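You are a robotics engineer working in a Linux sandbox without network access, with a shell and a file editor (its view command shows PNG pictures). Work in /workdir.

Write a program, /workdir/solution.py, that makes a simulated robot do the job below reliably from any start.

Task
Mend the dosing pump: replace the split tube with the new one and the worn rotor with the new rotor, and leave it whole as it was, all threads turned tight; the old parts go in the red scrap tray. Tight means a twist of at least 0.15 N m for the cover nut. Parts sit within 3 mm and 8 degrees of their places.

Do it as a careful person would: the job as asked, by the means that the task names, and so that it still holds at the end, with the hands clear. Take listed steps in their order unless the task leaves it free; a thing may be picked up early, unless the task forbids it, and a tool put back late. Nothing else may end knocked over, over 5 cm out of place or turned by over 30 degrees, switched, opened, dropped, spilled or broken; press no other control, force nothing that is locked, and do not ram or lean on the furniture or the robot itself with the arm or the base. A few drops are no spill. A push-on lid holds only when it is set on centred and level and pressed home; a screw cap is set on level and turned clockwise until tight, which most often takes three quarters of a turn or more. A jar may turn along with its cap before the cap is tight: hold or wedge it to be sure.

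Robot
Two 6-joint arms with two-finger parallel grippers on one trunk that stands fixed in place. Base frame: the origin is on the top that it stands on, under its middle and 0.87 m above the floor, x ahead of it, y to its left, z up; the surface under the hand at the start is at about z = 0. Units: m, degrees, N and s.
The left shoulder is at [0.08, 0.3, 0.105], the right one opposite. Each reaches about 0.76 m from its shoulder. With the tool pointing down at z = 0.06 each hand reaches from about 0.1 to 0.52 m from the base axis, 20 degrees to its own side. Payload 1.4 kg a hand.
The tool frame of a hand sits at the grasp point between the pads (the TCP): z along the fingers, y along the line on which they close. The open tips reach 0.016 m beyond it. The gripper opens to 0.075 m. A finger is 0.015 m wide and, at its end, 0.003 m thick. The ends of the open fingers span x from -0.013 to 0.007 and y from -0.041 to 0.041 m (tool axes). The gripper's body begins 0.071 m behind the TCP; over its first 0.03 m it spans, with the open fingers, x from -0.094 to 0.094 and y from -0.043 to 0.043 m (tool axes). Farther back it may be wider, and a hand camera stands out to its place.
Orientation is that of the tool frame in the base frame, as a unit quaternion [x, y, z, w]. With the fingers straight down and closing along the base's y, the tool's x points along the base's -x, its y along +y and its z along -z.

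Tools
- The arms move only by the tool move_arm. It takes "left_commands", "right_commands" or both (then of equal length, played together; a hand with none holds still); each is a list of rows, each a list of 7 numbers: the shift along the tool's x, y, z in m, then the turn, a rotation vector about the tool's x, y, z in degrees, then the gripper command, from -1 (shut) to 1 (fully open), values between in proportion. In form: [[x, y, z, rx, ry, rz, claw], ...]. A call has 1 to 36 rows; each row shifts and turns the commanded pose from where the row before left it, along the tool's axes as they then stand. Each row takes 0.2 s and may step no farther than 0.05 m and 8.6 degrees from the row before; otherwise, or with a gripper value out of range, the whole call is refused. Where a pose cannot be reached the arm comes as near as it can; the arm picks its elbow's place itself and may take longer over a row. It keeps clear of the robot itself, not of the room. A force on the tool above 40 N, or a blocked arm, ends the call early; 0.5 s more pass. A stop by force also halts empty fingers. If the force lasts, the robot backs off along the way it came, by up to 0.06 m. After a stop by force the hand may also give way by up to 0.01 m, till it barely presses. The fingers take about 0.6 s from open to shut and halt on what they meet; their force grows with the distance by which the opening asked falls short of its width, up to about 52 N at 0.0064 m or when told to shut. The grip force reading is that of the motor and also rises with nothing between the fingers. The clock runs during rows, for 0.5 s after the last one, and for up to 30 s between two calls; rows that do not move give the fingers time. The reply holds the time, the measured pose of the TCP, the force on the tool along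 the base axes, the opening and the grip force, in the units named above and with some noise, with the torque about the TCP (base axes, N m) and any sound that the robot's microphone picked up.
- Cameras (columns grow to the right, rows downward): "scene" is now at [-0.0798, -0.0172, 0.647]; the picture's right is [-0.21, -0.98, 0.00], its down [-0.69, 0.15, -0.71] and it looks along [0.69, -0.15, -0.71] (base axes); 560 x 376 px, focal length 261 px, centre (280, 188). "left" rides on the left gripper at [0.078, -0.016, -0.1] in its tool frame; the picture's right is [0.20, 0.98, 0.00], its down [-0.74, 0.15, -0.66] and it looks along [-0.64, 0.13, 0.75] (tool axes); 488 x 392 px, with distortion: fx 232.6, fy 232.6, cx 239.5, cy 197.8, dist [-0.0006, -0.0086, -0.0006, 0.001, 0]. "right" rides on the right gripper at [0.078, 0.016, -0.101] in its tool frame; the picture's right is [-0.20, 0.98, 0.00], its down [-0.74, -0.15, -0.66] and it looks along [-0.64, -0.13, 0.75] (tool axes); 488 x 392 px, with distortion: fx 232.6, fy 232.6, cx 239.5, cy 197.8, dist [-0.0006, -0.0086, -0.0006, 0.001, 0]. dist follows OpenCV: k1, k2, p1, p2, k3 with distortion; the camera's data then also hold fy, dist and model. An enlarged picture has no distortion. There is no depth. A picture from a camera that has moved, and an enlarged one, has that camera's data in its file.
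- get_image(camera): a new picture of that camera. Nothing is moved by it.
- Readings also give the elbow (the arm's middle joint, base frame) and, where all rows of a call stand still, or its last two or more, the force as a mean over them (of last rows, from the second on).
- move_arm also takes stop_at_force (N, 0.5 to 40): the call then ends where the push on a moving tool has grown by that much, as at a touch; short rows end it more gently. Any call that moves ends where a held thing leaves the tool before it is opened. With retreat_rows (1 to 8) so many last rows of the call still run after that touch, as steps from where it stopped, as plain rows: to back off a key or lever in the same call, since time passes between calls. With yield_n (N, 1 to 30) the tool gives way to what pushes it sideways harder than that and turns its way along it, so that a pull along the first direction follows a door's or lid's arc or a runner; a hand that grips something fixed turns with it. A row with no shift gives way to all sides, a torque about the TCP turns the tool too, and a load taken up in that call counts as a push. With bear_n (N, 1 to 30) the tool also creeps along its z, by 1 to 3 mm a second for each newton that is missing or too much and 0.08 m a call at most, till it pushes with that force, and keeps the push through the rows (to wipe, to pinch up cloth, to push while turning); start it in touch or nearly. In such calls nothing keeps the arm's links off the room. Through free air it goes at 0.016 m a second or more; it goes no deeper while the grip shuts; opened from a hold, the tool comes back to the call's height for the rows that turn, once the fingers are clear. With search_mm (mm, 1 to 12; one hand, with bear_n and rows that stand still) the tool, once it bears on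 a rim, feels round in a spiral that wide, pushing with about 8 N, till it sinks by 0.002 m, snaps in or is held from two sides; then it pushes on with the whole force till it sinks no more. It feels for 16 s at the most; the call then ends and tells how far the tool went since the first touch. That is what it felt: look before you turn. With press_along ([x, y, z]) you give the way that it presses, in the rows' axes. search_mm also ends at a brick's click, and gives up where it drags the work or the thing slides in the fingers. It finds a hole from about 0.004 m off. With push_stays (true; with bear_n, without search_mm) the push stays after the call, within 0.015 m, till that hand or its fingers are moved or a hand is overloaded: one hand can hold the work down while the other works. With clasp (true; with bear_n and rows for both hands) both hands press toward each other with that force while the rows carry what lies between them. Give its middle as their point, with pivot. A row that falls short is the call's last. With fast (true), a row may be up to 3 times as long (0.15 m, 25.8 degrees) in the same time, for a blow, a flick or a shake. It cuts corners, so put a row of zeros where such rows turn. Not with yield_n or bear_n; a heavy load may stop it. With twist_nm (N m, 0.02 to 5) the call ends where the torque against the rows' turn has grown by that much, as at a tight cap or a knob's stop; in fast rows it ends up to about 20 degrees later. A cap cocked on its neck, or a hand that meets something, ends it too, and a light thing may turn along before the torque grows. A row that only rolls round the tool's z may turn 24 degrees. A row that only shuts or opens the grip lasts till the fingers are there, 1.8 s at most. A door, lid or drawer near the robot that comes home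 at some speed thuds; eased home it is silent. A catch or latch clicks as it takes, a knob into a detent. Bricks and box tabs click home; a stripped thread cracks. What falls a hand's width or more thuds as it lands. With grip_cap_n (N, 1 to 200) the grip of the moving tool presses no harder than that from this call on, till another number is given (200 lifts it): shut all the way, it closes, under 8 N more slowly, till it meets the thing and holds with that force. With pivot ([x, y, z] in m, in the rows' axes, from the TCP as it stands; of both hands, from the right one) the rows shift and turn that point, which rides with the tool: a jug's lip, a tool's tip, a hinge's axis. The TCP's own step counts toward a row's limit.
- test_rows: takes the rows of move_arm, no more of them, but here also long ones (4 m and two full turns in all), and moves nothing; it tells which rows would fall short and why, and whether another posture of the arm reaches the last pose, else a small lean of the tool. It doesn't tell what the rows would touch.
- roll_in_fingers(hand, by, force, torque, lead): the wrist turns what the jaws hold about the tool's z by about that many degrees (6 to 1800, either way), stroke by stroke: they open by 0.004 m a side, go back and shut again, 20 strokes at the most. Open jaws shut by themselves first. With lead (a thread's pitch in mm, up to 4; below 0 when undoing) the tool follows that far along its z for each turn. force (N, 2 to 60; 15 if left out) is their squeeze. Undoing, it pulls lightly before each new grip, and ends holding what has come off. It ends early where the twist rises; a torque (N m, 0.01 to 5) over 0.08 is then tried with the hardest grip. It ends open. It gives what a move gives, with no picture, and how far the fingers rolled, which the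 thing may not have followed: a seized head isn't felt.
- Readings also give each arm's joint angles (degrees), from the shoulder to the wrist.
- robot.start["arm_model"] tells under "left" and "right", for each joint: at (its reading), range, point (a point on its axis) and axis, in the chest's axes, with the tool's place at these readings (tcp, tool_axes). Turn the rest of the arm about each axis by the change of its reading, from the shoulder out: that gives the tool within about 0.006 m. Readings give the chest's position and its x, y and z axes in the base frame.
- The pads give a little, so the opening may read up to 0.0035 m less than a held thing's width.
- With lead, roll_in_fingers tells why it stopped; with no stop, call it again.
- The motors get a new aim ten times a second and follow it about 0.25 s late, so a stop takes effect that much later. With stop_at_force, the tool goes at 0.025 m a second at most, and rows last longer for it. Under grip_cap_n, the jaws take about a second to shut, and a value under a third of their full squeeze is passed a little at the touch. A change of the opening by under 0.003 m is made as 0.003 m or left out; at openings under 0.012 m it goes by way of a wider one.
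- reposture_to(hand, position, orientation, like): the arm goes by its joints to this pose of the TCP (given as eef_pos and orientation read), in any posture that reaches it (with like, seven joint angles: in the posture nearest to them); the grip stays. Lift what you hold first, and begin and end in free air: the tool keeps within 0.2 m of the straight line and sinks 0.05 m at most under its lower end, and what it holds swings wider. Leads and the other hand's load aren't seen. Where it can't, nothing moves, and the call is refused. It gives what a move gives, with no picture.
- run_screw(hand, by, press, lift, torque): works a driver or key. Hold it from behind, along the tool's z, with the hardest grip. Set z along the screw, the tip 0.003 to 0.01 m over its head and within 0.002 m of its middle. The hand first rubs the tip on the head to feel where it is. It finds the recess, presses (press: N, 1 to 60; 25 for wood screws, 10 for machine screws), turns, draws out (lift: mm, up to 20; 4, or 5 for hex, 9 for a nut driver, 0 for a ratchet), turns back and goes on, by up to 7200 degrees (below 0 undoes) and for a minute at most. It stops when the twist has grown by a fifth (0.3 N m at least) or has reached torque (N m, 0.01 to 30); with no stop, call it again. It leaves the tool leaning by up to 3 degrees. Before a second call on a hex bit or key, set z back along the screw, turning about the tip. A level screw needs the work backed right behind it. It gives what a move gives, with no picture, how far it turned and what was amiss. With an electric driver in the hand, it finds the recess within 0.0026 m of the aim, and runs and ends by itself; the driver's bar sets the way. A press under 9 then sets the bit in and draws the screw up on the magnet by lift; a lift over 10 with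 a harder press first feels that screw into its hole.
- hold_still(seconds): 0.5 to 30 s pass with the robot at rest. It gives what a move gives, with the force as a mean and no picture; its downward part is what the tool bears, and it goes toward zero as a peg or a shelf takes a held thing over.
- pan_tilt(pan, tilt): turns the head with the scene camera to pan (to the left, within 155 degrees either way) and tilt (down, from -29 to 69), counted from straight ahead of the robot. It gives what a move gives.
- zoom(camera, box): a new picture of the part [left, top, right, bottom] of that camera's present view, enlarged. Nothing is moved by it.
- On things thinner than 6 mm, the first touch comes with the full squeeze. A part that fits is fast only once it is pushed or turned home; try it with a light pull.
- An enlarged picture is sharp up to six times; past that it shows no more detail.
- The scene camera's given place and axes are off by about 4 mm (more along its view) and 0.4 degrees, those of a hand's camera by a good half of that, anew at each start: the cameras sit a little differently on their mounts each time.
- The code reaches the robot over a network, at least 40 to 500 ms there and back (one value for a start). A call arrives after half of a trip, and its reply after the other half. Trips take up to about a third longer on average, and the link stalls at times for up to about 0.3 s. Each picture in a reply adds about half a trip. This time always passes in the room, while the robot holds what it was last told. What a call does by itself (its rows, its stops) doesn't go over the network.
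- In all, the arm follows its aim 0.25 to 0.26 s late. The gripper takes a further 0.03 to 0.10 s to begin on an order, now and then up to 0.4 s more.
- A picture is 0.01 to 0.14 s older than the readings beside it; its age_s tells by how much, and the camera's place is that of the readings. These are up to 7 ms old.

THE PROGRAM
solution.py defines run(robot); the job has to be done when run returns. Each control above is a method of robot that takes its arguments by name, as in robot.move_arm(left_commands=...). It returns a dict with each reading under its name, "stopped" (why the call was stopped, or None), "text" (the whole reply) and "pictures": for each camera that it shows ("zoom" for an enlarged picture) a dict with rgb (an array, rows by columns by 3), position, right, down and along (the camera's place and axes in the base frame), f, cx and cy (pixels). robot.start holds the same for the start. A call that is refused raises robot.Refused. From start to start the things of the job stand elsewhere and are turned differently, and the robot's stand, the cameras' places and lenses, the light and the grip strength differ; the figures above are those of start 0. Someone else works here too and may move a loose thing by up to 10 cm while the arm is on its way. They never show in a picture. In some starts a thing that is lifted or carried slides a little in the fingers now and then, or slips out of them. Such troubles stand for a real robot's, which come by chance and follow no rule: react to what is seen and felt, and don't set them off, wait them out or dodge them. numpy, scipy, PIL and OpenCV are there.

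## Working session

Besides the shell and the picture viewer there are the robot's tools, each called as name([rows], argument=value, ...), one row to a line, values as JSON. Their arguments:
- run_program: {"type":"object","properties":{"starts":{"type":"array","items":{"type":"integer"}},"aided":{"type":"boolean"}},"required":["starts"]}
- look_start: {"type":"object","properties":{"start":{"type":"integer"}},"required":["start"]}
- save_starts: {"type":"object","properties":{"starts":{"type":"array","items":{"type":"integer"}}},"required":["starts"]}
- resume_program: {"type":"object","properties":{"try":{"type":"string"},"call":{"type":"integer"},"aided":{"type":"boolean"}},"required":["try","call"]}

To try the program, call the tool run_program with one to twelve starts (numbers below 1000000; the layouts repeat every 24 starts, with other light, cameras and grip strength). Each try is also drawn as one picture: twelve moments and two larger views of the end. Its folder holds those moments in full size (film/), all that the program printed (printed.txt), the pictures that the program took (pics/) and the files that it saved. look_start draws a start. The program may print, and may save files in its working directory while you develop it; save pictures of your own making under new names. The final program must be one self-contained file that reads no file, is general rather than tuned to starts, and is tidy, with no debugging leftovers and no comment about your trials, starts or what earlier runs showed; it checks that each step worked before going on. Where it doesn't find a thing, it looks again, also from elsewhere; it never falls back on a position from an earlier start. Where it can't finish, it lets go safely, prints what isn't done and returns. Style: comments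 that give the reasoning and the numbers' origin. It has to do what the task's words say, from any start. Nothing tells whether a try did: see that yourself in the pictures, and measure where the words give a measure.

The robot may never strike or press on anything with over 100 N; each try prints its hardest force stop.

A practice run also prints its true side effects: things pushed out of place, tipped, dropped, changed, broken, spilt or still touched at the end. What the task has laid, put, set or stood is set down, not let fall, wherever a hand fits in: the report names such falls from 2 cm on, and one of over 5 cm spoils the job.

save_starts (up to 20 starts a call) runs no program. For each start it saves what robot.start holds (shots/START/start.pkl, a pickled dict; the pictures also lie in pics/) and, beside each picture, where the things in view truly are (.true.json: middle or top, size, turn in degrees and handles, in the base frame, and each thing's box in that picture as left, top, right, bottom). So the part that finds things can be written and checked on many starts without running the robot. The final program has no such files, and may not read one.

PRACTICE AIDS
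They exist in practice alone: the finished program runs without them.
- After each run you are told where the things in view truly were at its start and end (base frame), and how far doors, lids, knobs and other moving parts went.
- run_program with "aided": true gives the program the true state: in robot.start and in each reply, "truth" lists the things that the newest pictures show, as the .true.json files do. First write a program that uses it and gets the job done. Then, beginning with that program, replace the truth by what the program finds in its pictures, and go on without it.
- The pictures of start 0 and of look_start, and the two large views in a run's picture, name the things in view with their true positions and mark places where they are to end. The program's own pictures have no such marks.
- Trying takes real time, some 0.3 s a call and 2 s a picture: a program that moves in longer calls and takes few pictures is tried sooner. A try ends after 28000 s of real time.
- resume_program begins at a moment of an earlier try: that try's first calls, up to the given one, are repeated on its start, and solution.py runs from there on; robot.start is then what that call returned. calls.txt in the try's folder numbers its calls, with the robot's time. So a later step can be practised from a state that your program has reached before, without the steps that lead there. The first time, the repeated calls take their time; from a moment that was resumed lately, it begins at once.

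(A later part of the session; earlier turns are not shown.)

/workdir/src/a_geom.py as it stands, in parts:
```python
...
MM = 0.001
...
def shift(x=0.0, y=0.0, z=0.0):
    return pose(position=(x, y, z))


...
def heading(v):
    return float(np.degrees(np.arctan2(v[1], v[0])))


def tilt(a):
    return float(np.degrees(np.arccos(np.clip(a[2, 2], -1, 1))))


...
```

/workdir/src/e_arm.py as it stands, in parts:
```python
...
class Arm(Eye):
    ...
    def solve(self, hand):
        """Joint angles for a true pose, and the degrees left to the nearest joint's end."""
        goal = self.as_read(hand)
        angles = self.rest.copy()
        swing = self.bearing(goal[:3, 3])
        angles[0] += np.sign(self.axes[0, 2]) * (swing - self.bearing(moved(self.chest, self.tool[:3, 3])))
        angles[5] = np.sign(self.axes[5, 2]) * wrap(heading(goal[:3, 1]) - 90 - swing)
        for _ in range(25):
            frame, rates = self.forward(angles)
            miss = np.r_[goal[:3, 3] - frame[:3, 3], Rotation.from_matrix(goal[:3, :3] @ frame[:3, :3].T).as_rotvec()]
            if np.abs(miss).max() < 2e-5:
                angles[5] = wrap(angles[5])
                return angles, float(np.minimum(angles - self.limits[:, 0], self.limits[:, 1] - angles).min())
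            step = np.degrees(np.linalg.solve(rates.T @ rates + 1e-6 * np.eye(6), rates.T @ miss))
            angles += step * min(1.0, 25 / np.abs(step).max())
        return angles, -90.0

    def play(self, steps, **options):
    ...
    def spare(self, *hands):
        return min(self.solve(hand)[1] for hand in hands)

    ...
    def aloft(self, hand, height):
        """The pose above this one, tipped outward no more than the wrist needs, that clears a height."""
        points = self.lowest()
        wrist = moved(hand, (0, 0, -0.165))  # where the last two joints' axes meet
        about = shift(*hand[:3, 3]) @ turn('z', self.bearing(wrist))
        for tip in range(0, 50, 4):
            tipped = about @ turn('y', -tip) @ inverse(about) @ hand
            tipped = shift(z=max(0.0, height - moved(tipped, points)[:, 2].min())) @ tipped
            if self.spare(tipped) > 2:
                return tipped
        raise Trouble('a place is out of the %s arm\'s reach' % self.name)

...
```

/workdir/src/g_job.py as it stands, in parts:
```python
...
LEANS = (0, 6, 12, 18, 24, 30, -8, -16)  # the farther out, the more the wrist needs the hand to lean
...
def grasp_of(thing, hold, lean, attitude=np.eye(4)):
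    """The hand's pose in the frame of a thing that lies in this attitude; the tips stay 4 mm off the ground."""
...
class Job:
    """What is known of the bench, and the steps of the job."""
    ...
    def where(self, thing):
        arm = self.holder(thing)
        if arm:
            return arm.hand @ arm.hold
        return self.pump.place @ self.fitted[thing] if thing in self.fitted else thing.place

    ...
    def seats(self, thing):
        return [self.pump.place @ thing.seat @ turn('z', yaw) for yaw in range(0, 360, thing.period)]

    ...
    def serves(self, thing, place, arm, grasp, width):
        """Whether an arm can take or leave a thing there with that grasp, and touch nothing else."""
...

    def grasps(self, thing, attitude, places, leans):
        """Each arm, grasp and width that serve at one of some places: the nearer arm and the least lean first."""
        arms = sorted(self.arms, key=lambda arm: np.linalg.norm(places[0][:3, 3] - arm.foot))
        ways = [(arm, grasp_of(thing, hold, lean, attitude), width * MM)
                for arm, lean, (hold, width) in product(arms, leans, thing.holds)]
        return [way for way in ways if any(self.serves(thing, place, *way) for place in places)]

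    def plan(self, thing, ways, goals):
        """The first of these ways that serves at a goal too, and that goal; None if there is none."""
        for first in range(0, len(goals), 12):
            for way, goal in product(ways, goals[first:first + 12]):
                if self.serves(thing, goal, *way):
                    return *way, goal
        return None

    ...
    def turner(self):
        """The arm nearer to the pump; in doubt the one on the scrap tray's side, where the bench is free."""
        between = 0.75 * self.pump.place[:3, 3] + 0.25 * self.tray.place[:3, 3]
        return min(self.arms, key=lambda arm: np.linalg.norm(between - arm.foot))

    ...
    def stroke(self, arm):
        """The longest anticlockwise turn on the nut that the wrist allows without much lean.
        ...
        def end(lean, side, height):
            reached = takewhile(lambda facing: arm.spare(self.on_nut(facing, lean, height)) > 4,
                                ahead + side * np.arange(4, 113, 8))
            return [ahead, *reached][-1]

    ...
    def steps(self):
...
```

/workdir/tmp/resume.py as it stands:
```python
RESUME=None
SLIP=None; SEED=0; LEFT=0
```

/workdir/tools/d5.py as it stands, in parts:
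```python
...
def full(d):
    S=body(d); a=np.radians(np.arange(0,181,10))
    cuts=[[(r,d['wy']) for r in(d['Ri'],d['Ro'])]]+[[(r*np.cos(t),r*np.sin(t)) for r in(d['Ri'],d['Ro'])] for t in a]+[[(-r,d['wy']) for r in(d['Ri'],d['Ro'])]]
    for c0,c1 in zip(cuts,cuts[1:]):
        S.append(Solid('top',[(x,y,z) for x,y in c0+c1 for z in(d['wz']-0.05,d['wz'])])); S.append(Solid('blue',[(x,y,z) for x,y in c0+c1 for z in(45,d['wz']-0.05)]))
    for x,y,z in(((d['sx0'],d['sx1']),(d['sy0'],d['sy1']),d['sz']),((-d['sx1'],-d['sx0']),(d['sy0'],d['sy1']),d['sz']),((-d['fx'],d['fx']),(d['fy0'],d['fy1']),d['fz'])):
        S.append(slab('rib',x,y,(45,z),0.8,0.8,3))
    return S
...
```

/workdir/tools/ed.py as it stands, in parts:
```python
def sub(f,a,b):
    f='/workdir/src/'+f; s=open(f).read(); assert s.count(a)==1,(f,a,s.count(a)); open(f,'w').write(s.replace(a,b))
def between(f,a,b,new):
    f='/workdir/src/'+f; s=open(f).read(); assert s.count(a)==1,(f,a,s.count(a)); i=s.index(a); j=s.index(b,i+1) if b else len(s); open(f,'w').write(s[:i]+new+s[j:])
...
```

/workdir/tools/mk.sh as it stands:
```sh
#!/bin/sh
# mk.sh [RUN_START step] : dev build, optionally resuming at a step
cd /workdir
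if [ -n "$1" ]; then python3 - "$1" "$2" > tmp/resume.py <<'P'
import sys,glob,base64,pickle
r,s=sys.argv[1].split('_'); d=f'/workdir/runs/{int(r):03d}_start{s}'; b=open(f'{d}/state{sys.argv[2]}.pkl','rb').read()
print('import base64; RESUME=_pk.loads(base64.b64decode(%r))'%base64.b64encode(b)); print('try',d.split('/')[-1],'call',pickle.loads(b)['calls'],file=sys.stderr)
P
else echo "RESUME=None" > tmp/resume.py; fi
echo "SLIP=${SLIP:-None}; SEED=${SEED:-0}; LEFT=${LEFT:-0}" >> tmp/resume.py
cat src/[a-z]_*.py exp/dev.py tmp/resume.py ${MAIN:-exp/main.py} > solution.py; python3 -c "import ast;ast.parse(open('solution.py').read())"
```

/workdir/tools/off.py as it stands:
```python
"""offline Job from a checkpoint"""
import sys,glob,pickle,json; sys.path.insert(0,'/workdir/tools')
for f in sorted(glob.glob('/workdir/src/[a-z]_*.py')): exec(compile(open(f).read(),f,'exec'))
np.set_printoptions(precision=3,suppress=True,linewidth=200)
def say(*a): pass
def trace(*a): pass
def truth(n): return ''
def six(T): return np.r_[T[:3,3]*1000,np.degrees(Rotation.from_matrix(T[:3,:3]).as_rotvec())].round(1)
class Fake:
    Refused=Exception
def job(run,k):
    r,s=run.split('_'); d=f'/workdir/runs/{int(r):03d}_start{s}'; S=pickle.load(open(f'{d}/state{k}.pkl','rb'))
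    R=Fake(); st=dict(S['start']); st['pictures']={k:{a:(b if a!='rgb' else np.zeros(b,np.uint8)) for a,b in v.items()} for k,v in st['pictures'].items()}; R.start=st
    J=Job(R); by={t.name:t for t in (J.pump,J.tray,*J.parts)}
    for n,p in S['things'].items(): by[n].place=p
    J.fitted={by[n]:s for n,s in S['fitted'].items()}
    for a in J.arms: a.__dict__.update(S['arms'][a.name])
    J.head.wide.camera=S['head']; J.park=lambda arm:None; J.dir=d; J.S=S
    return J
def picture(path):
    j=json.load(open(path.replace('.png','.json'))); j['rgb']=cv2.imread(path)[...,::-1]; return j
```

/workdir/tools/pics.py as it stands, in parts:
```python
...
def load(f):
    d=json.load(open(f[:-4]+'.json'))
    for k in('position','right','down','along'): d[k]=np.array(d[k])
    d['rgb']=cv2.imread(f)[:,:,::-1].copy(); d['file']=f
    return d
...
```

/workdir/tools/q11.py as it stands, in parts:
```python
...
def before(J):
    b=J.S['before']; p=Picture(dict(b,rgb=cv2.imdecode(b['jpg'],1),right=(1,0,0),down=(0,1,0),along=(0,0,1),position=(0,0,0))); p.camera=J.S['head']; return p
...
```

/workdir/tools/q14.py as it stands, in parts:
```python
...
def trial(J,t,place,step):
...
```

run_program(starts=[240,241,242,243,244,245,246,247,248,249,250,251])

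```text
start 240: the program ran to its end; ended at 683 s after 555 calls; force stops 0; side effects: none; picture: runs/038_start240/film.png
truly, at the start (base frame, m): dosing pump middle [0.334, -0.061, 0.051], turned -63.0 degrees; new tube middle [0.363, 0.189, 0.021], turned -17.0 degrees; new rotor middle [0.267, 0.274, 0.016], turned -123.0 degrees; pump cover middle [0.344, -0.056, 0.069], turned -63.0 degrees; cover nut middle [0.34, -0.058, 0.1], turned -63.0 degrees; split tube middle [0.325, -0.066, 0.063], turned -63.0 degrees; worn rotor middle [0.34, -0.058, 0.058], turned -63.0 degrees; red scrap tray top [0.435, -0.29, 0.004], turned -107.0 degrees; scrap tray middle [0.435, -0.29, 0.016], turned -107.0 degrees; spares tray middle [0.347, 0.194, 0.006], turned -91.0 degrees; pump leaflet middle [0.772, 0.038, 0.133], turned -103.0 degrees
truly, at the end (base frame, m): dosing pump middle [0.334, -0.061, 0.051], turned -63.0 degrees; new tube middle [0.325, -0.065, 0.063], turned -63.0 degrees; new rotor middle [0.34, -0.058, 0.058], turned 117.0 degrees; pump cover middle [0.344, -0.057, 0.069], turned -64.0 degrees; cover nut middle [0.34, -0.058, 0.1], turned 113.0 degrees; split tube middle [0.405, -0.283, 0.021], turned 70.0 degrees; worn rotor middle [0.49, -0.309, 0.016], turned 69.0 degrees; red scrap tray top [0.435, -0.29, 0.004], turned -107.0 degrees; scrap tray middle [0.435, -0.29, 0.016], turned -107.0 degrees; spares tray middle [0.347, 0.194, 0.006], turned -91.0 degrees
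The pump is mended, and the old parts are in the scrap tray.

start 241: the program ran to its end; ended at 944 s after 654 calls; force stops 0; side effects: none; picture: runs/038_start241/film.png
truly, at the start (base frame, m): dosing pump middle [0.364, -0.018, 0.051], turned -105.0 degrees; new tube middle [0.391, 0.214, 0.021], turned 144.0 degrees; new rotor middle [0.268, 0.255, 0.016], turned -53.0 degrees; pump cover middle [0.374, -0.02, 0.069], turned -105.0 degrees; cover nut middle [0.37, -0.019, 0.1], turned -105.0 degrees; split tube middle [0.354, -0.015, 0.063], turned -105.0 degrees; worn rotor middle [0.37, -0.019, 0.058], turned -105.0 degrees; red scrap tray top [0.399, -0.257, 0.004], turned -88.0 degrees; scrap tray middle [0.399, -0.257, 0.016], turned -88.0 degrees; spares tray middle [0.381, 0.252, 0.006], turned -97.0 degrees; pump leaflet middle [0.753, 0.066, 0.133], turned -108.0 degrees
truly, at the end (base frame, m): dosing pump middle [0.364, -0.018, 0.051], turned -105.0 degrees; new tube middle [0.355, -0.015, 0.063], turned -105.0 degrees; new rotor middle [0.37, -0.02, 0.058], turned -106.0 degrees; pump cover middle [0.375, -0.021, 0.069], turned -105.0 degrees; cover nut middle [0.37, -0.019, 0.1], turned 51.0 degrees; split tube middle [0.367, -0.259, 0.021], turned 78.0 degrees; worn rotor middle [0.46, -0.258, 0.016], turned -102.0 degrees; red scrap tray top [0.399, -0.257, 0.004], turned -88.0 degrees; spares tray middle [0.381, 0.252, 0.006], turned -97.0 degrees; scrap tray middle [0.399, -0.257, 0.016], turned -88.0 degrees
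The pump is mended, and the old parts are in the scrap tray.

start 242: the program ran to its end; ended at 715 s after 532 calls; force stops 0; side effects: none; picture: runs/038_start242/film.png
truly, at the start (base frame, m): dosing pump middle [0.311, -0.075, 0.051], turned -60.0 degrees; new tube middle [0.297, 0.185, 0.021], turned 11.0 degrees; new rotor middle [0.393, 0.165, 0.016], turned 39.0 degrees; pump cover middle [0.32, -0.069, 0.069], turned -60.0 degrees; cover nut middle [0.316, -0.072, 0.1], turned -60.0 degrees; split tube middle [0.302, -0.08, 0.063], turned -60.0 degrees; worn rotor middle [0.316, -0.072, 0.058], turned -60.0 degrees; red scrap tray top [0.468, -0.304, 0.004], turned -83.0 degrees; scrap tray middle [0.468, -0.304, 0.016], turned -83.0 degrees; spares tray middle [0.334, 0.211, 0.006], turned -94.0 degrees; pump leaflet middle [0.782, -0.102, 0.133], turned -78.0 degrees
truly, at the end (base frame, m): dosing pump middle [0.311, -0.074, 0.051], turned -60.0 degrees; new tube middle [0.303, -0.079, 0.063], turned -60.0 degrees; new rotor middle [0.317, -0.072, 0.058], turned -60.0 degrees; pump cover middle [0.321, -0.069, 0.069], turned -60.0 degrees; cover nut middle [0.317, -0.071, 0.1], turned -114.0 degrees; split tube middle [0.499, -0.301, 0.021], turned -83.0 degrees; worn rotor middle [0.409, -0.313, 0.016], turned 97.0 degrees; red scrap tray top [0.469, -0.304, 0.004], turned -83.0 degrees; spares tray middle [0.334, 0.211, 0.006], turned -94.0 degrees; scrap tray middle [0.469, -0.304, 0.016], turned -83.0 degrees
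The pump is mended, and the old parts are in the scrap tray.

start 243: the program ran to its end; ended at 739 s after 498 calls; force stops 0; side effects: none; picture: runs/038_start243/film.png
truly, at the start (base frame, m): dosing pump middle [0.364, -0.062, 0.051], turned -93.0 degrees; new tube middle [0.391, 0.171, 0.021], turned 32.0 degrees; new rotor middle [0.422, 0.291, 0.016], turned 155.0 degrees; pump cover middle [0.374, -0.063, 0.069], turned -93.0 degrees; cover nut middle [0.37, -0.063, 0.1], turned -93.0 degrees; split tube middle [0.353, -0.062, 0.063], turned -93.0 degrees; worn rotor middle [0.37, -0.063, 0.058], turned -93.0 degrees; red scrap tray top [0.436, -0.287, 0.004], turned -88.0 degrees; scrap tray middle [0.436, -0.287, 0.016], turned -88.0 degrees; spares tray middle [0.346, 0.201, 0.006], turned -98.0 degrees; pump leaflet middle [0.698, 0.022, 0.133], turned -95.0 degrees
truly, at the end (base frame, m): dosing pump middle [0.363, -0.062, 0.051], turned -93.0 degrees; new tube middle [0.353, -0.062, 0.063], turned -94.0 degrees; new rotor middle [0.369, -0.063, 0.058], turned 86.0 degrees; pump cover middle [0.374, -0.064, 0.069], turned -94.0 degrees; cover nut middle [0.369, -0.063, 0.1], turned -114.0 degrees; split tube middle [0.422, -0.289, 0.021], turned -2.0 degrees; worn rotor middle [0.5, -0.285, 0.016], turned 88.0 degrees; red scrap tray top [0.436, -0.287, 0.004], turned -88.0 degrees; scrap tray middle [0.436, -0.287, 0.016], turned -88.0 degrees; spares tray middle [0.346, 0.201, 0.006], turned -98.0 degrees
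The pump is mended, and the old parts are in the scrap tray.

start 244: the program ran to its end; ended at 658 s after 517 calls; force stops 0; side effects: none; picture: runs/038_start244/film.png
truly, at the start (base frame, m): dosing pump middle [0.275, -0.027, 0.051], turned -119.0 degrees; new tube middle [0.376, 0.24, 0.021], turned 33.0 degrees; new rotor middle [0.282, 0.341, 0.016], turned 8.0 degrees; pump cover middle [0.284, -0.033, 0.069], turned -119.0 degrees; cover nut middle [0.28, -0.03, 0.1], turned -119.0 degrees; split tube middle [0.266, -0.022, 0.063], turned -119.0 degrees; worn rotor middle [0.28, -0.03, 0.058], turned -119.0 degrees; red scrap tray top [0.389, -0.263, 0.004], turned -79.0 degrees; scrap tray middle [0.389, -0.263, 0.016], turned -79.0 degrees; spares tray middle [0.31, 0.241, 0.006], turned -81.0 degrees; pump leaflet middle [0.756, -0.059, 0.133], turned -72.0 degrees
truly, at the end (base frame, m): dosing pump middle [0.275, -0.027, 0.051], turned -119.0 degrees; new tube middle [0.267, -0.022, 0.063], turned -119.0 degrees; new rotor middle [0.281, -0.031, 0.058], turned 61.0 degrees; pump cover middle [0.285, -0.032, 0.069], turned -118.0 degrees; cover nut middle [0.28, -0.03, 0.1], turned -125.0 degrees; split tube middle [0.376, -0.268, 0.021], turned 12.0 degrees; worn rotor middle [0.446, -0.252, 0.016], turned 102.0 degrees; red scrap tray top [0.389, -0.263, 0.004], turned -79.0 degrees; spares tray middle [0.31, 0.241, 0.006], turned -81.0 degrees; scrap tray middle [0.389, -0.263, 0.016], turned -79.0 degrees
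The pump is mended, and the old parts are in the scrap tray.

start 245: the program ran to its end; ended at 848 s after 622 calls; force stops 0; side effects: none; picture: runs/038_start245/film.png
truly, at the start (base frame, m): dosing pump middle [0.222, -0.012, 0.051], turned -112.0 degrees; new tube middle [0.429, 0.31, 0.021], turned -176.0 degrees; new rotor middle [0.27, 0.202, 0.016], turned -55.0 degrees; pump cover middle [0.232, -0.016, 0.069], turned -112.0 degrees; cover nut middle [0.228, -0.014, 0.1], turned -112.0 degrees; split tube middle [0.213, -0.008, 0.063], turned -112.0 degrees; worn rotor middle [0.228, -0.014, 0.058], turned -112.0 degrees; red scrap tray top [0.486, -0.152, 0.004], turned -67.0 degrees; spares tray middle [0.335, 0.248, 0.006], turned -90.0 degrees; scrap tray middle [0.486, -0.152, 0.016], turned -67.0 degrees; pump leaflet middle [0.748, 0.1, 0.133], turned -94.0 degrees
truly, at the end (base frame, m): dosing pump middle [0.222, -0.012, 0.051], turned -112.0 degrees; new tube middle [0.213, -0.009, 0.063], turned -112.0 degrees; new rotor middle [0.228, -0.015, 0.058], turned -112.0 degrees; pump cover middle [0.232, -0.016, 0.069], turned -113.0 degrees; cover nut middle [0.228, -0.014, 0.1], turned -145.0 degrees; split tube middle [0.514, -0.142, 0.021], turned -59.0 degrees; worn rotor middle [0.432, -0.18, 0.016], turned 121.0 degrees; red scrap tray top [0.486, -0.152, 0.004], turned -67.0 degrees; spares tray middle [0.335, 0.248, 0.006], turned -90.0 degrees; scrap tray middle [0.486, -0.152, 0.016], turned -67.0 degrees
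The pump is mended, and the old parts are in the scrap tray.

start 246: the program ran to its end; ended at 787 s after 490 calls; force stops 0; side effects: none; picture: runs/038_start246/film.png
truly, at the start (base frame, m): dosing pump middle [0.311, -0.062, 0.051], turned -87.0 degrees; new tube middle [0.331, 0.256, 0.021], turned -89.0 degrees; new rotor middle [0.331, 0.173, 0.016], turned -143.0 degrees; pump cover middle [0.322, -0.061, 0.069], turned -87.0 degrees; cover nut middle [0.317, -0.061, 0.1], turned -87.0 degrees; split tube middle [0.301, -0.062, 0.063], turned -87.0 degrees; worn rotor middle [0.317, -0.061, 0.058], turned -87.0 degrees; red scrap tray top [0.455, -0.285, 0.004], turned -102.0 degrees; scrap tray middle [0.455, -0.285, 0.016], turned -102.0 degrees; spares tray middle [0.298, 0.193, 0.006], turned -89.0 degrees; pump leaflet middle [0.723, 0.034, 0.133], turned -89.0 degrees
truly, at the end (base frame, m): dosing pump middle [0.311, -0.062, 0.051], turned -87.0 degrees; new tube middle [0.301, -0.062, 0.063], turned -87.0 degrees; new rotor middle [0.318, -0.062, 0.058], turned 93.0 degrees; pump cover middle [0.321, -0.061, 0.069], turned -87.0 degrees; cover nut middle [0.317, -0.061, 0.1], turned -122.0 degrees; split tube middle [0.426, -0.279, 0.021], turned 80.0 degrees; worn rotor middle [0.512, -0.298, 0.016], turned 81.0 degrees; red scrap tray top [0.455, -0.285, 0.004], turned -102.0 degrees; scrap tray middle [0.455, -0.285, 0.016], turned -102.0 degrees; spares tray middle [0.298, 0.193, 0.006], turned -89.0 degrees
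The pump is mended, and the old parts are in the scrap tray.

start 247: the program ran to its end; ended at 811 s after 533 calls; force stops 0; side effects: none; picture: runs/038_start247/film.png
truly, at the start (base frame, m): dosing pump middle [0.224, -0.065, 0.051], turned -55.0 degrees; new tube middle [0.399, 0.257, 0.021], turned 65.0 degrees; new rotor middle [0.286, 0.168, 0.016], turned -136.0 degrees; pump cover middle [0.233, -0.059, 0.069], turned -55.0 degrees; cover nut middle [0.229, -0.062, 0.1], turned -55.0 degrees; split tube middle [0.216, -0.071, 0.063], turned -55.0 degrees; worn rotor middle [0.229, -0.062, 0.058], turned -55.0 degrees; red scrap tray top [0.415, -0.283, 0.004], turned -94.0 degrees; scrap tray middle [0.415, -0.283, 0.016], turned -94.0 degrees; spares tray middle [0.368, 0.212, 0.006], turned -91.0 degrees; pump leaflet middle [0.669, -0.135, 0.133], turned -89.0 degrees
truly, at the end (base frame, m): dosing pump middle [0.221, -0.065, 0.051], turned -57.0 degrees; new tube middle [0.213, -0.07, 0.063], turned -57.0 degrees; new rotor middle [0.226, -0.062, 0.058], turned 123.0 degrees; pump cover middle [0.23, -0.059, 0.069], turned -57.0 degrees; cover nut middle [0.226, -0.061, 0.1], turned -76.0 degrees; split tube middle [0.385, -0.281, 0.021], turned 92.0 degrees; worn rotor middle [0.477, -0.287, 0.016], turned 91.0 degrees; red scrap tray top [0.415, -0.283, 0.004], turned -94.0 degrees; spares tray middle [0.368, 0.212, 0.006], turned -91.0 degrees; scrap tray middle [0.415, -0.283, 0.016], turned -94.0 degrees
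The pump is mended, and the old parts are in the scrap tray.

start 248: the program ran to its end; ended at 659 s after 524 calls; force stops 0; side effects: none; picture: runs/038_start248/film.png
truly, at the start (base frame, m): dosing pump middle [0.279, -0.047, 0.051], turned -79.0 degrees; new tube middle [0.417, 0.203, 0.021], turned -135.0 degrees; new rotor middle [0.291, 0.249, 0.016], turned -109.0 degrees; pump cover middle [0.289, -0.045, 0.069], turned -79.0 degrees; cover nut middle [0.285, -0.046, 0.1], turned -79.0 degrees; split tube middle [0.269, -0.049, 0.063], turned -79.0 degrees; worn rotor middle [0.285, -0.046, 0.058], turned -79.0 degrees; red scrap tray top [0.432, -0.296, 0.004], turned -91.0 degrees; scrap tray middle [0.432, -0.296, 0.016], turned -91.0 degrees; spares tray middle [0.358, 0.22, 0.006], turned -91.0 degrees; pump leaflet middle [0.7, 0.027, 0.133], turned -96.0 degrees
truly, at the end (base frame, m): dosing pump middle [0.279, -0.047, 0.051], turned -79.0 degrees; new tube middle [0.269, -0.049, 0.063], turned -79.0 degrees; new rotor middle [0.285, -0.047, 0.058], turned 101.0 degrees; pump cover middle [0.289, -0.046, 0.069], turned -79.0 degrees; cover nut middle [0.285, -0.046, 0.1], turned -110.0 degrees; split tube middle [0.401, -0.294, 0.021], turned 100.0 degrees; worn rotor middle [0.491, -0.298, 0.016], turned 100.0 degrees; red scrap tray top [0.432, -0.296, 0.004], turned -91.0 degrees; scrap tray middle [0.432, -0.296, 0.016], turned -91.0 degrees; spares tray middle [0.358, 0.22, 0.006], turned -91.0 degrees
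The pump is mended, and the old parts are in the scrap tray.

start 249: the program ran to its end; ended at 710 s after 562 calls; force stops 0; side effects: none; picture: runs/038_start249/film.png
truly, at the start (base frame, m): dosing pump middle [0.224, 0.004, 0.051], turned -106.0 degrees; new tube middle [0.359, 0.225, 0.021], turned -13.0 degrees; new rotor middle [0.252, 0.258, 0.016], turned 68.0 degrees; pump cover middle [0.234, 0.001, 0.069], turned -106.0 degrees; cover nut middle [0.229, 0.002, 0.1], turned -106.0 degrees; split tube middle [0.214, 0.007, 0.063], turned -106.0 degrees; worn rotor middle [0.229, 0.002, 0.058], turned -106.0 degrees; red scrap tray top [0.355, -0.255, 0.004], turned -96.0 degrees; spares tray middle [0.369, 0.257, 0.006], turned -93.0 degrees; scrap tray middle [0.355, -0.255, 0.016], turned -96.0 degrees; pump leaflet middle [0.749, 0.041, 0.133], turned -69.0 degrees
truly, at the end (base frame, m): dosing pump middle [0.224, 0.004, 0.051], turned -106.0 degrees; new tube middle [0.214, 0.007, 0.063], turned -106.0 degrees; new rotor middle [0.23, 0.002, 0.058], turned -106.0 degrees; pump cover middle [0.235, 0.001, 0.069], turned -105.0 degrees; cover nut middle [0.23, 0.002, 0.1], turned 145.0 degrees; split tube middle [0.323, -0.251, 0.021], turned 98.0 degrees; worn rotor middle [0.415, -0.262, 0.016], turned 98.0 degrees; red scrap tray top [0.355, -0.255, 0.004], turned -96.0 degrees; spares tray middle [0.369, 0.257, 0.006], turned -93.0 degrees; scrap tray middle [0.355, -0.255, 0.016], turned -96.0 degrees
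The pump is mended, and the old parts are in the scrap tray.

start 250: the program ran to its end; ended at 556 s after 491 calls; force stops 0; side effects: none; picture: runs/038_start250/film.png
truly, at the start (base frame, m): dosing pump middle [0.391, -0.026, 0.051], turned -70.0 degrees; new tube middle [0.349, 0.217, 0.021], turned 57.0 degrees; new rotor middle [0.477, 0.201, 0.016], turned 110.0 degrees; pump cover middle [0.401, -0.022, 0.069], turned -70.0 degrees; cover nut middle [0.396, -0.023, 0.1], turned -70.0 degrees; split tube middle [0.381, -0.029, 0.063], turned -70.0 degrees; worn rotor middle [0.396, -0.023, 0.058], turned -70.0 degrees; red scrap tray top [0.345, -0.255, 0.004], turned -79.0 degrees; spares tray middle [0.378, 0.231, 0.006], turned -84.0 degrees; scrap tray middle [0.345, -0.255, 0.016], turned -79.0 degrees; pump leaflet middle [0.717, 0.068, 0.133], turned -101.0 degrees
truly, at the end (base frame, m): dosing pump middle [0.391, -0.025, 0.051], turned -70.0 degrees; new tube middle [0.381, -0.029, 0.063], turned -69.0 degrees; new rotor middle [0.397, -0.024, 0.058], turned 111.0 degrees; pump cover middle [0.401, -0.022, 0.069], turned -69.0 degrees; cover nut middle [0.305, -0.135, 0.009], turned 39.0 degrees; split tube middle [0.314, -0.262, 0.021], turned 91.0 degrees; worn rotor middle [0.406, -0.243, 0.016], turned 91.0 degrees; red scrap tray top [0.345, -0.255, 0.004], turned -79.0 degrees; scrap tray middle [0.345, -0.255, 0.016], turned -79.0 degrees; spares tray middle [0.378, 0.231, 0.006], turned -84.0 degrees
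Stopped: a place is out of the right arm's reach. Not done: put the nut on, tighten the nut.
The right arm could not be parked: a place is out of the right arm's reach.

start 251: the program ran to its end; ended at 659 s after 518 calls; force stops 0; side effects: none; picture: runs/038_start251/film.png
truly, at the start (base frame, m): dosing pump middle [0.278, -0.076, 0.051], turned -86.0 degrees; new tube middle [0.469, 0.175, 0.021], turned -163.0 degrees; new rotor middle [0.385, 0.299, 0.016], turned -13.0 degrees; pump cover middle [0.288, -0.075, 0.069], turned -86.0 degrees; cover nut middle [0.284, -0.075, 0.1], turned -86.0 degrees; split tube middle [0.267, -0.077, 0.063], turned -86.0 degrees; worn rotor middle [0.284, -0.075, 0.058], turned -86.0 degrees; red scrap tray top [0.353, -0.316, 0.004], turned -96.0 degrees; scrap tray middle [0.353, -0.316, 0.016], turned -96.0 degrees; spares tray middle [0.376, 0.196, 0.006], turned -89.0 degrees; pump leaflet middle [0.714, 0.038, 0.133], turned -102.0 degrees
truly, at the end (base frame, m): dosing pump middle [0.279, -0.076, 0.051], turned -86.0 degrees; new tube middle [0.269, -0.077, 0.063], turned -86.0 degrees; new rotor middle [0.284, -0.076, 0.058], turned -86.0 degrees; pump cover middle [0.288, -0.075, 0.069], turned -86.0 degrees; cover nut middle [0.285, -0.076, 0.1], turned -99.0 degrees; split tube middle [0.323, -0.315, 0.021], turned 88.0 degrees; worn rotor middle [0.411, -0.323, 0.016], turned 88.0 degrees; red scrap tray top [0.353, -0.316, 0.004], turned -96.0 degrees; scrap tray middle [0.353, -0.316, 0.016], turned -96.0 degrees; spares tray middle [0.376, 0.196, 0.006], turned -89.0 degrees
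The pump is mended, and the old parts are in the scrap tray.
```

```bash
cd /workdir/runs/038_start250; ls; ls pics | tail -8; tail -25 calls.txt | cut -c1-260; cat printed.txt
```

```text
calls.txt
film
film.png
pics
printed.txt
solution.py
502_zoom.json
502_zoom.png
508_zoom.json
508_zoom.png
513_zoom.json
513_zoom.png
518_zoom.json
518_zoom.png
467 529.9 s zoom
468 531.1 s move_arm
469 532.0 s move_arm
470 532.8 s move_arm
471 533.5 s move_arm
472 533.6 s zoom
473 534.7 s move_arm
474 535.5 s move_arm
475 536.3 s move_arm
476 537.0 s move_arm
477 538.0 s move_arm
478 540.2 s move_arm
479 541.8 s move_arm
480 542.8 s move_arm
481 543.8 s move_arm
482 544.8 s move_arm
483 545.7 s move_arm
484 546.7 s move_arm
485 547.7 s move_arm
486 548.7 s move_arm
487 549.7 s move_arm
488 550.5 s move_arm
489 551.5 s move_arm
490 553.1 s move_arm
491 555.7 s move_arm
Stopped: a place is out of the right arm's reach. Not done: put the nut on, tighten the nut.
The right arm could not be parked: a place is out of the right arm's reach.
```

View /workdir/runs/038_start250/film.png

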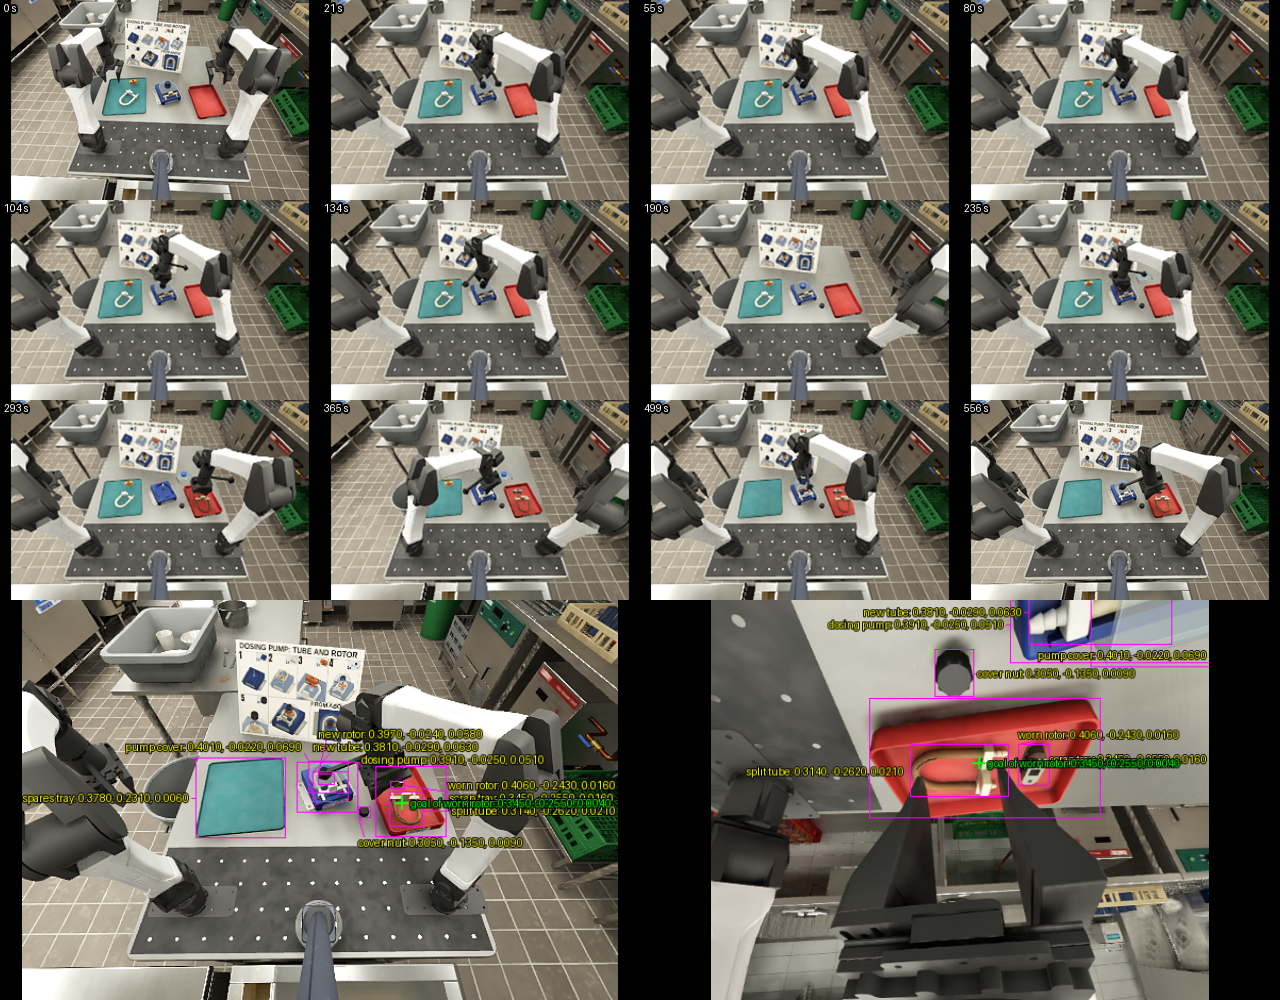

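```bash
cd /workdir; tools/mk.sh; cat exp/main.py; cat tools/o.sh
```

```text
def _state(J):
    d=dict(things={t.name:t.place for t in (J.pump,J.tray,*J.parts)},fitted={t.name:s for t,s in J.fitted.items()},ready=[a.name for a in J.ready],
           arms={a.name:{k:getattr(a,k) for k in('mount','offset','skew','jaw','aim','reading','angles','width')} for a in J.arms},head=J.head.wide.camera,before=J.before and dict(jpg=cv2.imencode('.jpg',J.before.rgb.astype(np.uint8),[1,92])[1],f=J.before.f,cx=J.before.centre[0],cy=J.before.centre[1]))
    st={k:v for k,v in J.robot.start.items() if k!='truth'}
    st['pictures']={k:{a:(b if a!='rgb' else b.shape) for a,b in v.items()} for k,v in st['pictures'].items()}
    d['start']=st; d['truth']=J.robot.truth; d['calls']=len(J.robot.items)-1+(RESUME['calls'] if RESUME else 0)
    return d
def checkpoint(J,steps):
    R=J.robot
    if _JOB[0] is None:
        _JOB[0]=J; _RNG[0]=np.random.default_rng(int(abs(R.start['right_eef_pos'][2]*1e4+R.start['pictures']['scene']['position'][0]*1e6))+SEED)
        if RESUME:
            by={t.name:t for t in (J.pump,J.tray,*J.parts)}; del steps[:RESUME['step']]
            for n,p in RESUME['things'].items(): by[n].place=p
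            J.fitted={by[n]:s for n,s in RESUME['fitted'].items()}; J.ready={a for a in J.arms if a.name in RESUME['ready']}
            for a in J.arms: a.__dict__.update(RESUME['arms'][a.name])
            J.head.wide.camera=RESUME['head']; b=RESUME.get('before')
            if b: J.before=Picture(dict(b,rgb=cv2.imdecode(b['jpg'],1),right=(1,0,0),down=(0,1,0),along=(0,0,1),position=(0,0,0))); J.before.camera=RESUME['head']; J.latest=J.before
    k=len(J.steps())-len(steps); d=_state(J); d['step']=k; _pk.dump(d,open('state%d.pkl'%k,'wb')); say('=== STEP',k,steps[0][0],'after call',d['calls'])
def main(R):
    if RESUME:
        st=dict(RESUME['start']); st['pictures']={k:{a:(b if a!='rgb' else np.zeros(b,np.uint8)) for a,b in v.items()} for k,v in st['pictures'].items()}
        R.start=st; R.truth.update(RESUME['truth'])
    _run(R)
    say('END',*[(n,truth(n)) for n in('dosing pump','new tube','new rotor','pump cover','cover nut')])
if LEFT: Job.turner=lambda self:self.left
#!/bin/sh
# o.sh run start [grep pattern] [width]
grep -E "${3:-.}" /workdir/runs/$(printf %03d $1)_start$2/out.txt | grep -v "^  File\|^    \|^Traceback" | sed -E 's/ +/ /g; s/\[ /[/g; s/^\[([0-9]+)\|[0-9]+\]/\1/' | cut -c1-${4:-150}
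```

run_program(starts=[250], aided=true)

```text
start 250: the program ran to its end; ended at 515 s after 447 calls; force stops 0; side effects: none; picture: runs/039_start250/film.png
truly, at the start (base frame, m): dosing pump middle [0.391, -0.026, 0.051], turned -70.0 degrees; new tube middle [0.349, 0.217, 0.021], turned 57.0 degrees; new rotor middle [0.477, 0.201, 0.016], turned 110.0 degrees; pump cover middle [0.401, -0.022, 0.069], turned -70.0 degrees; cover nut middle [0.396, -0.023, 0.1], turned -70.0 degrees; split tube middle [0.381, -0.029, 0.063], turned -70.0 degrees; worn rotor middle [0.396, -0.023, 0.058], turned -70.0 degrees; red scrap tray top [0.345, -0.255, 0.004], turned -79.0 degrees; spares tray middle [0.378, 0.231, 0.006], turned -84.0 degrees; scrap tray middle [0.345, -0.255, 0.016], turned -79.0 degrees; pump leaflet middle [0.717, 0.068, 0.133], turned -101.0 degrees
truly, at the end (base frame, m): dosing pump middle [0.391, -0.025, 0.051], turned -70.0 degrees; new tube middle [0.382, -0.029, 0.063], turned -70.0 degrees; new rotor middle [0.397, -0.024, 0.058], turned 110.0 degrees; pump cover middle [0.401, -0.022, 0.069], turned -69.0 degrees; cover nut middle [0.305, -0.134, 0.009], turned 42.0 degrees; split tube middle [0.315, -0.263, 0.021], turned 91.0 degrees; worn rotor middle [0.406, -0.242, 0.016], turned 91.0 degrees; red scrap tray top [0.345, -0.255, 0.004], turned -79.0 degrees; scrap tray middle [0.345, -0.255, 0.016], turned -79.0 degrees; spares tray middle [0.378, 0.231, 0.006], turned -84.0 degrees
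Stopped: a place is out of the right arm's reach. Not done: put the nut on, tighten the nut.
```

```bash
cd /workdir; tools/o.sh 39 250 . 260 | tail -8; cd tools; cat > q30.py <<'E'
from off import *
import off
from q11 import before
J=job('39_250',8); pic=before(J); J.head.photo=lambda *a:pic; J.latest=pic
t=J.nut; st=J.where(t); a=J.right
print(J.stroke(a), a.limits)
leans=range(J.stroke(J.turner()).lean, max(LEANS), 4)
ways=J.grasps(t,st,[st],leans)
print(len(ways),[(w[0].name[0],round(heading(w[1][:3,1])-90),round(180-tilt(st@w[1]))) for w in ways[:12]])
p=J.plan(t,ways,J.seats(t)); arm,g,w,goal=p
H=st@g
for z in (0,0.045,0.08,0.1,0.12,0.14): print(z,a.solve(shift(z=z)@H))
I=pickle.load(open(J.dir+'/log.pkl','rb'))
for it in I[-4:]:
    if 'right_joint angles' in it[2]: print(it[0],it[2]['right_joint angles'],it[2]['text'][:100])
E
OMP_NUM_THREADS=1 python3 q30.py
```

```text
491 call 430 move_arm right hand out of reach, approached as far as the arm can: row 1 (row 1: joint 6 at its end (1 is at the shoulder); short by 0.003 m and 1.0 degrees)
492 call 431 move_arm right hand out of reach, approached as far as the arm can: row 1 (row 1: joint 6 at its end (1 is at the shoulder); short by 0.003 m and 1.0 degrees)
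495 lifted cover nut -0.0031 0.0284 ([0.304, -0.135, 0.052], 42.0, 0)
495 first turn 88
495 CRASH aloft:625 < <genexpr>:629 < travel:629 < carry:1218 < lower_in:1292 < start_thread:1423 < <lambda>:1558 < move:1489 < put_nut_on:1558 < attempt:1505 < run:1591 Trouble("a place is out of the right arm's reach")
495 plan cover nut right 1 25 24 0.0284 [537.5 -235. 0. 0. 0. -74.8] True
514 END ('dosing pump', ([0.391, -0.025, 0.051], -70.0, 0)) ('new tube', ([0.382, -0.029, 0.063], -70.0, 0)) ('new rotor', ([0.397, -0.024, 0.058], 110.0, 0)) ('pump cover', ([0.401, -0.022, 0.069], -69.0, 0)) ('cover nut', ([0.305, -0.134, 0.009], 42.0, 0))
514 real 497 cpu 44
Stroke(lean=24, first=np.float64(32.60914820413805), last=np.float64(184.60914820413805)) [[-148.  173.]
 [ -88.  118.]
 [  31.  175.]
 [ -88.   88.]
 [   2.  178.]
 [-118.  118.]]
33 [('r', 0, 24), ('r', 18, 24), ('r', 36, 24), ('r', 54, 25), ('r', 72, 25), ('r', 90, 25), ('r', -252, 25), ('r', -234, 24), ('r', -216, 24), ('r', -198, 24), ('r', -180, 24), ('r', -162, 24)]
0 (array([ 38.911,  12.9  , 113.315,  61.448, 110.748, 113.32 ]), 4.680114945949015)
0.045 (array([ 38.911,   9.964, 106.164,  71.535, 110.748, 113.32 ]), 4.680113963741007)
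0.08 (array([ 38.911,   8.851,  99.426,  79.386, 110.749, 113.32 ]), 4.6798885946149085)
0.1 (array([ 38.911,   8.681,  95.076,  83.906, 110.748, 113.32 ]), 4.093859841869957)
0.12 (array([ 38.911,   8.859,  90.322,  88.482, 110.748, 113.32 ]), -0.4824506828563244)
0.14 (array([ 38.911,   9.404,  85.108,  93.151, 110.748, 113.32 ]), -5.151274415250413)
move_arm [38.8, 13.8, 0.0, 113.1, 62.1, 110.6, 117.7] time: 506.9
left_eef_pos: [0.2513, 0.4549, 0.165]
left_orientation: [-0.342, 0.93, 0.043, 0.13]
left
move_arm [37.9, 10.7, 0.0, 106.9, 71.1, 110.3, 115.8] time: 508.5
left_eef_pos: [0.2513, 0.4549, 0.165]
left_orientation: [-0.342, 0.93, 0.043, 0.13]
left
move_arm [36.9, 8.7, 0.0, 95.3, 84.2, 110.1, 114.0] time: 511.3
left_eef_pos: [0.2512, 0.4549, 0.165]
left_orientation: [-0.342, 0.93, 0.043, 0.13]
left
move_arm [-41.8, -5.0, 0.0, 100.7, 71.7, 88.6, 1.8] time: 514.6
left_eef_pos: [0.2512, 0.4549, 0.165]
left_orientation: [-0.342, 0.93, 0.043, 0.13]
left
```

```bash
cd /workdir/tools; cat > p1.py <<'E'
from ed import *
sub(e,'''"""Joint angles for a true pose, and the degrees left to the nearest joint's end."""''','''"""Joint angles for a true pose, and the degrees that each has left to its end."""''')
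sub(e,'''return angles, float(np.minimum(angles - self.limits[:, 0], self.limits[:, 1] - angles).min())''','''return angles, np.minimum(angles - self.limits[:, 0], self.limits[:, 1] - angles)''')
sub(e,'''        return angles, -90.0
''','''        return angles, np.full(6, -90.0)
''')
sub(e,'''return min(self.solve(hand)[1] for hand in hands)''','''return min(self.solve(hand)[1].min() for hand in hands)''')
sub(e,'''            if self.spare(tipped) > 2:
''','''            if self.solve(tipped)[1][1:4].min() > 2:  # rising and tipping move only these three joints
''')
between(g,'''    def grasps(self, thing''','''    def plan(self''','''    def grasps(self, thing, attitude, places, leans):
        """Each arm, grasp and width that serve at one of some places: the nearer arm and the least lean first.

        Of equal ones, those come last that have under 10 degrees to spare, as the arm's skew may use them up.
        """
        ways = []
        for arm, lean in product(sorted(self.arms, key=lambda arm: np.linalg.norm(places[0][:3, 3] - arm.foot)), leans):
            equal = [(arm, grasp_of(thing, hold, lean, attitude), width * MM) for hold, width in thing.holds]
            equal = [way for way in equal if any(self.serves(thing, place, *way) for place in places)]
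            ways += sorted(equal, key=lambda way: arm.spare(places[0] @ way[1]) < 10)
        return ways

''')
E
cat ed.py; python3 p1.py; grep -n "def grasps" -A16 ../src/g_job.py; grep -n "solve(" ../src/*.py ../exp/dev.py
```

```text
def sub(f,a,b):
    f='/workdir/src/'+f; s=open(f).read(); assert s.count(a)==1,(f,a,s.count(a)); open(f,'w').write(s.replace(a,b))
def between(f,a,b,new):
    f='/workdir/src/'+f; s=open(f).read(); assert s.count(a)==1,(f,a,s.count(a)); i=s.index(a); j=s.index(b,i+1) if b else len(s); open(f,'w').write(s[:i]+new+s[j:])
g='g_job.py'; e='e_arm.py'; t='f_things.py'; d='d_fit.py'
316:    def grasps(self, thing, attitude, places, leans):
317-        """Each arm, grasp and width that serve at one of some places: the nearer arm and the least lean first.
318-
319-        Of equal ones, those come last that have under 10 degrees to spare, as the arm's skew may use them up.
320-        """
321-        ways = []
322-        for arm, lean in product(sorted(self.arms, key=lambda arm: np.linalg.norm(places[0][:3, 3] - arm.foot)), leans):
323-            equal = [(arm, grasp_of(thing, hold, lean, attitude), width * MM) for hold, width in thing.holds]
324-            equal = [way for way in equal if any(self.serves(thing, place, *way) for place in places)]
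325-            ways += sorted(equal, key=lambda way: arm.spare(places[0] @ way[1]) < 10)
326-        return ways
327-
328-    def plan(self, thing, ways, goals):
329-        """The first of these ways that serves at a goal too, and that goal; None if there is none."""
330-        for first in range(0, len(goals), 12):
331-            for way, goal in product(ways, goals[first:first + 12]):
332-                if self.serves(thing, goal, *way):
../src/d_fit.py:183:            step = np.linalg.solve(prior + trust @ slopes, pull)
../src/e_arm.py:88:    def solve(self, hand):
../src/e_arm.py:101:            step = np.degrees(np.linalg.solve(rates.T @ rates + 1e-6 * np.eye(6), rates.T @ miss))
../src/e_arm.py:151:        return min(self.solve(hand)[1].min() for hand in hands)
../src/e_arm.py:166:            if self.solve(tipped)[1][1:4].min() > 2:  # rising and tipping move only these three joints
../src/e_arm.py:172:        first, last = (self.solve(self.aloft(end, height))[0] for end in (self.hand, hand))
../src/e_arm.py:176:            stops.append(self.solve(self.aloft(self.as_true(over), height))[0])
../src/e_arm.py:177:        stops.append(self.solve(hand)[0])
```

```bash
cd /workdir/tools; cat > p1.py <<'E'
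from ed import *
sub(g,'''Of equal ones, those come last that have under 10 degrees to spare, as the arm's skew may use them up.''','''Of equal ones, those come last that leave the wrist under 10 degrees of roll, which its skew may use up.''')
sub(g,'''key=lambda way: arm.spare(places[0] @ way[1]) < 10)''','''key=lambda way: arm.solve(places[0] @ way[1])[1][5] < 10)''')
E
python3 p1.py; cat > q31.py <<'E'
"""plans of all steps with the old and the new order of grasps"""
from off import *
import off,time
from q11 import before
from q14 import trial
NEW=Job.grasps
def OLD(self, thing, attitude, places, leans):
    arms = sorted(self.arms, key=lambda arm: np.linalg.norm(places[0][:3, 3] - arm.foot))
    ways = [(arm, grasp_of(thing, hold, lean, attitude), width * MM) for arm, lean, (hold, width) in product(arms, leans, thing.holds)]
    return [way for way in ways if any(self.serves(thing, place, *way) for place in places)]
def one(run):
    row=[]
    for Job.grasps in (OLD,NEW):
        out=[]
        for k,name in ((2,'cover'),(3,'old_rotor'),(4,'old_tube'),(5,'new_tube'),(6,'new_rotor'),(7,'cover'),(8,'nut')):
            try: J=job(run,k); pic=before(J)
            except Exception: continue
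            J.head.photo=lambda *a:pic; J.latest=pic; P=[]
            def plan(thing,ways,goals):
                p=Job.plan(J,thing,ways,goals)
                if p and len(goals)>0: P.append('%s%d/f%d/r%d>%d'%(p[0].name[0],p[2]*1000,heading(p[1][:3,1])-90,p[0].solve(J.where(thing)@p[1])[1][5],p[0].solve(p[3]@p[1])[1][5]))
                return p
            J.plan=plan
            t=getattr(J,name); ok,log=trial(J,t,J.where(t),J.steps()[k][1]); out.append('%d:'%k+P[-1]+('' if ok else ' BAD')+(' via' if k>4 and 'via' in log else ''))
        row.append(out)
    return '%s %s'%(run,[(a,b) if a!=b else a for a,b in zip(*row) if a!=b or int(a.split('>')[1].split()[0])<9])
if __name__=='__main__':
    from multiprocessing import Pool
    for o in Pool(2).imap(one,sys.argv[1:]): print(o,flush=True)
E
OMP_NUM_THREADS=1 timeout 570 python3 q31.py 39_250 $(for s in 192 193 194 195 196 197 198 199 200 201 202 203; do echo 36_$s; done); ls ../runs | grep -E "^03[0-4]" | tr '\n' ' '
```

```text
39_250 [('8:r29/f0/r4>43', '8:r29/f18/r23>41')]
36_192 []
36_193 []
36_194 []
36_195 [('8:r29/f0/r6>9', '8:r29/f18/r24>7')]
36_196 ['8:r29/f0/r90>8']
36_197 []
36_198 ['8:r29/f18/r13>8']
36_199 []
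36_200 []
36_201 [('8:r29/f54/r7>8', '8:r29/f72/r25>26')]
36_202 []
36_203 [('8:r29/f0/r8>7', '8:r29/f18/r27>5')]
030_start23 031_start23 032_start36 032_start37 032_start38 032_start39 032_start40 032_start41 032_start42 032_start43 032_start44 032_start45 032_start46 032_start47 033_start168 033_start169 033_start178 033_start183 033_start184 033_start187 033_start188 033_start189 033_start190 033_start191 034_start60 034_start61 034_start62 034_start63 034_start64 034_start65 034_start66 034_start67 034_start68 034_start69 034_start70 034_start71 
```

```bash
cd /workdir; tools/final.sh; cp solution.py old/final_c.py
```

```text
1591 lines []
```

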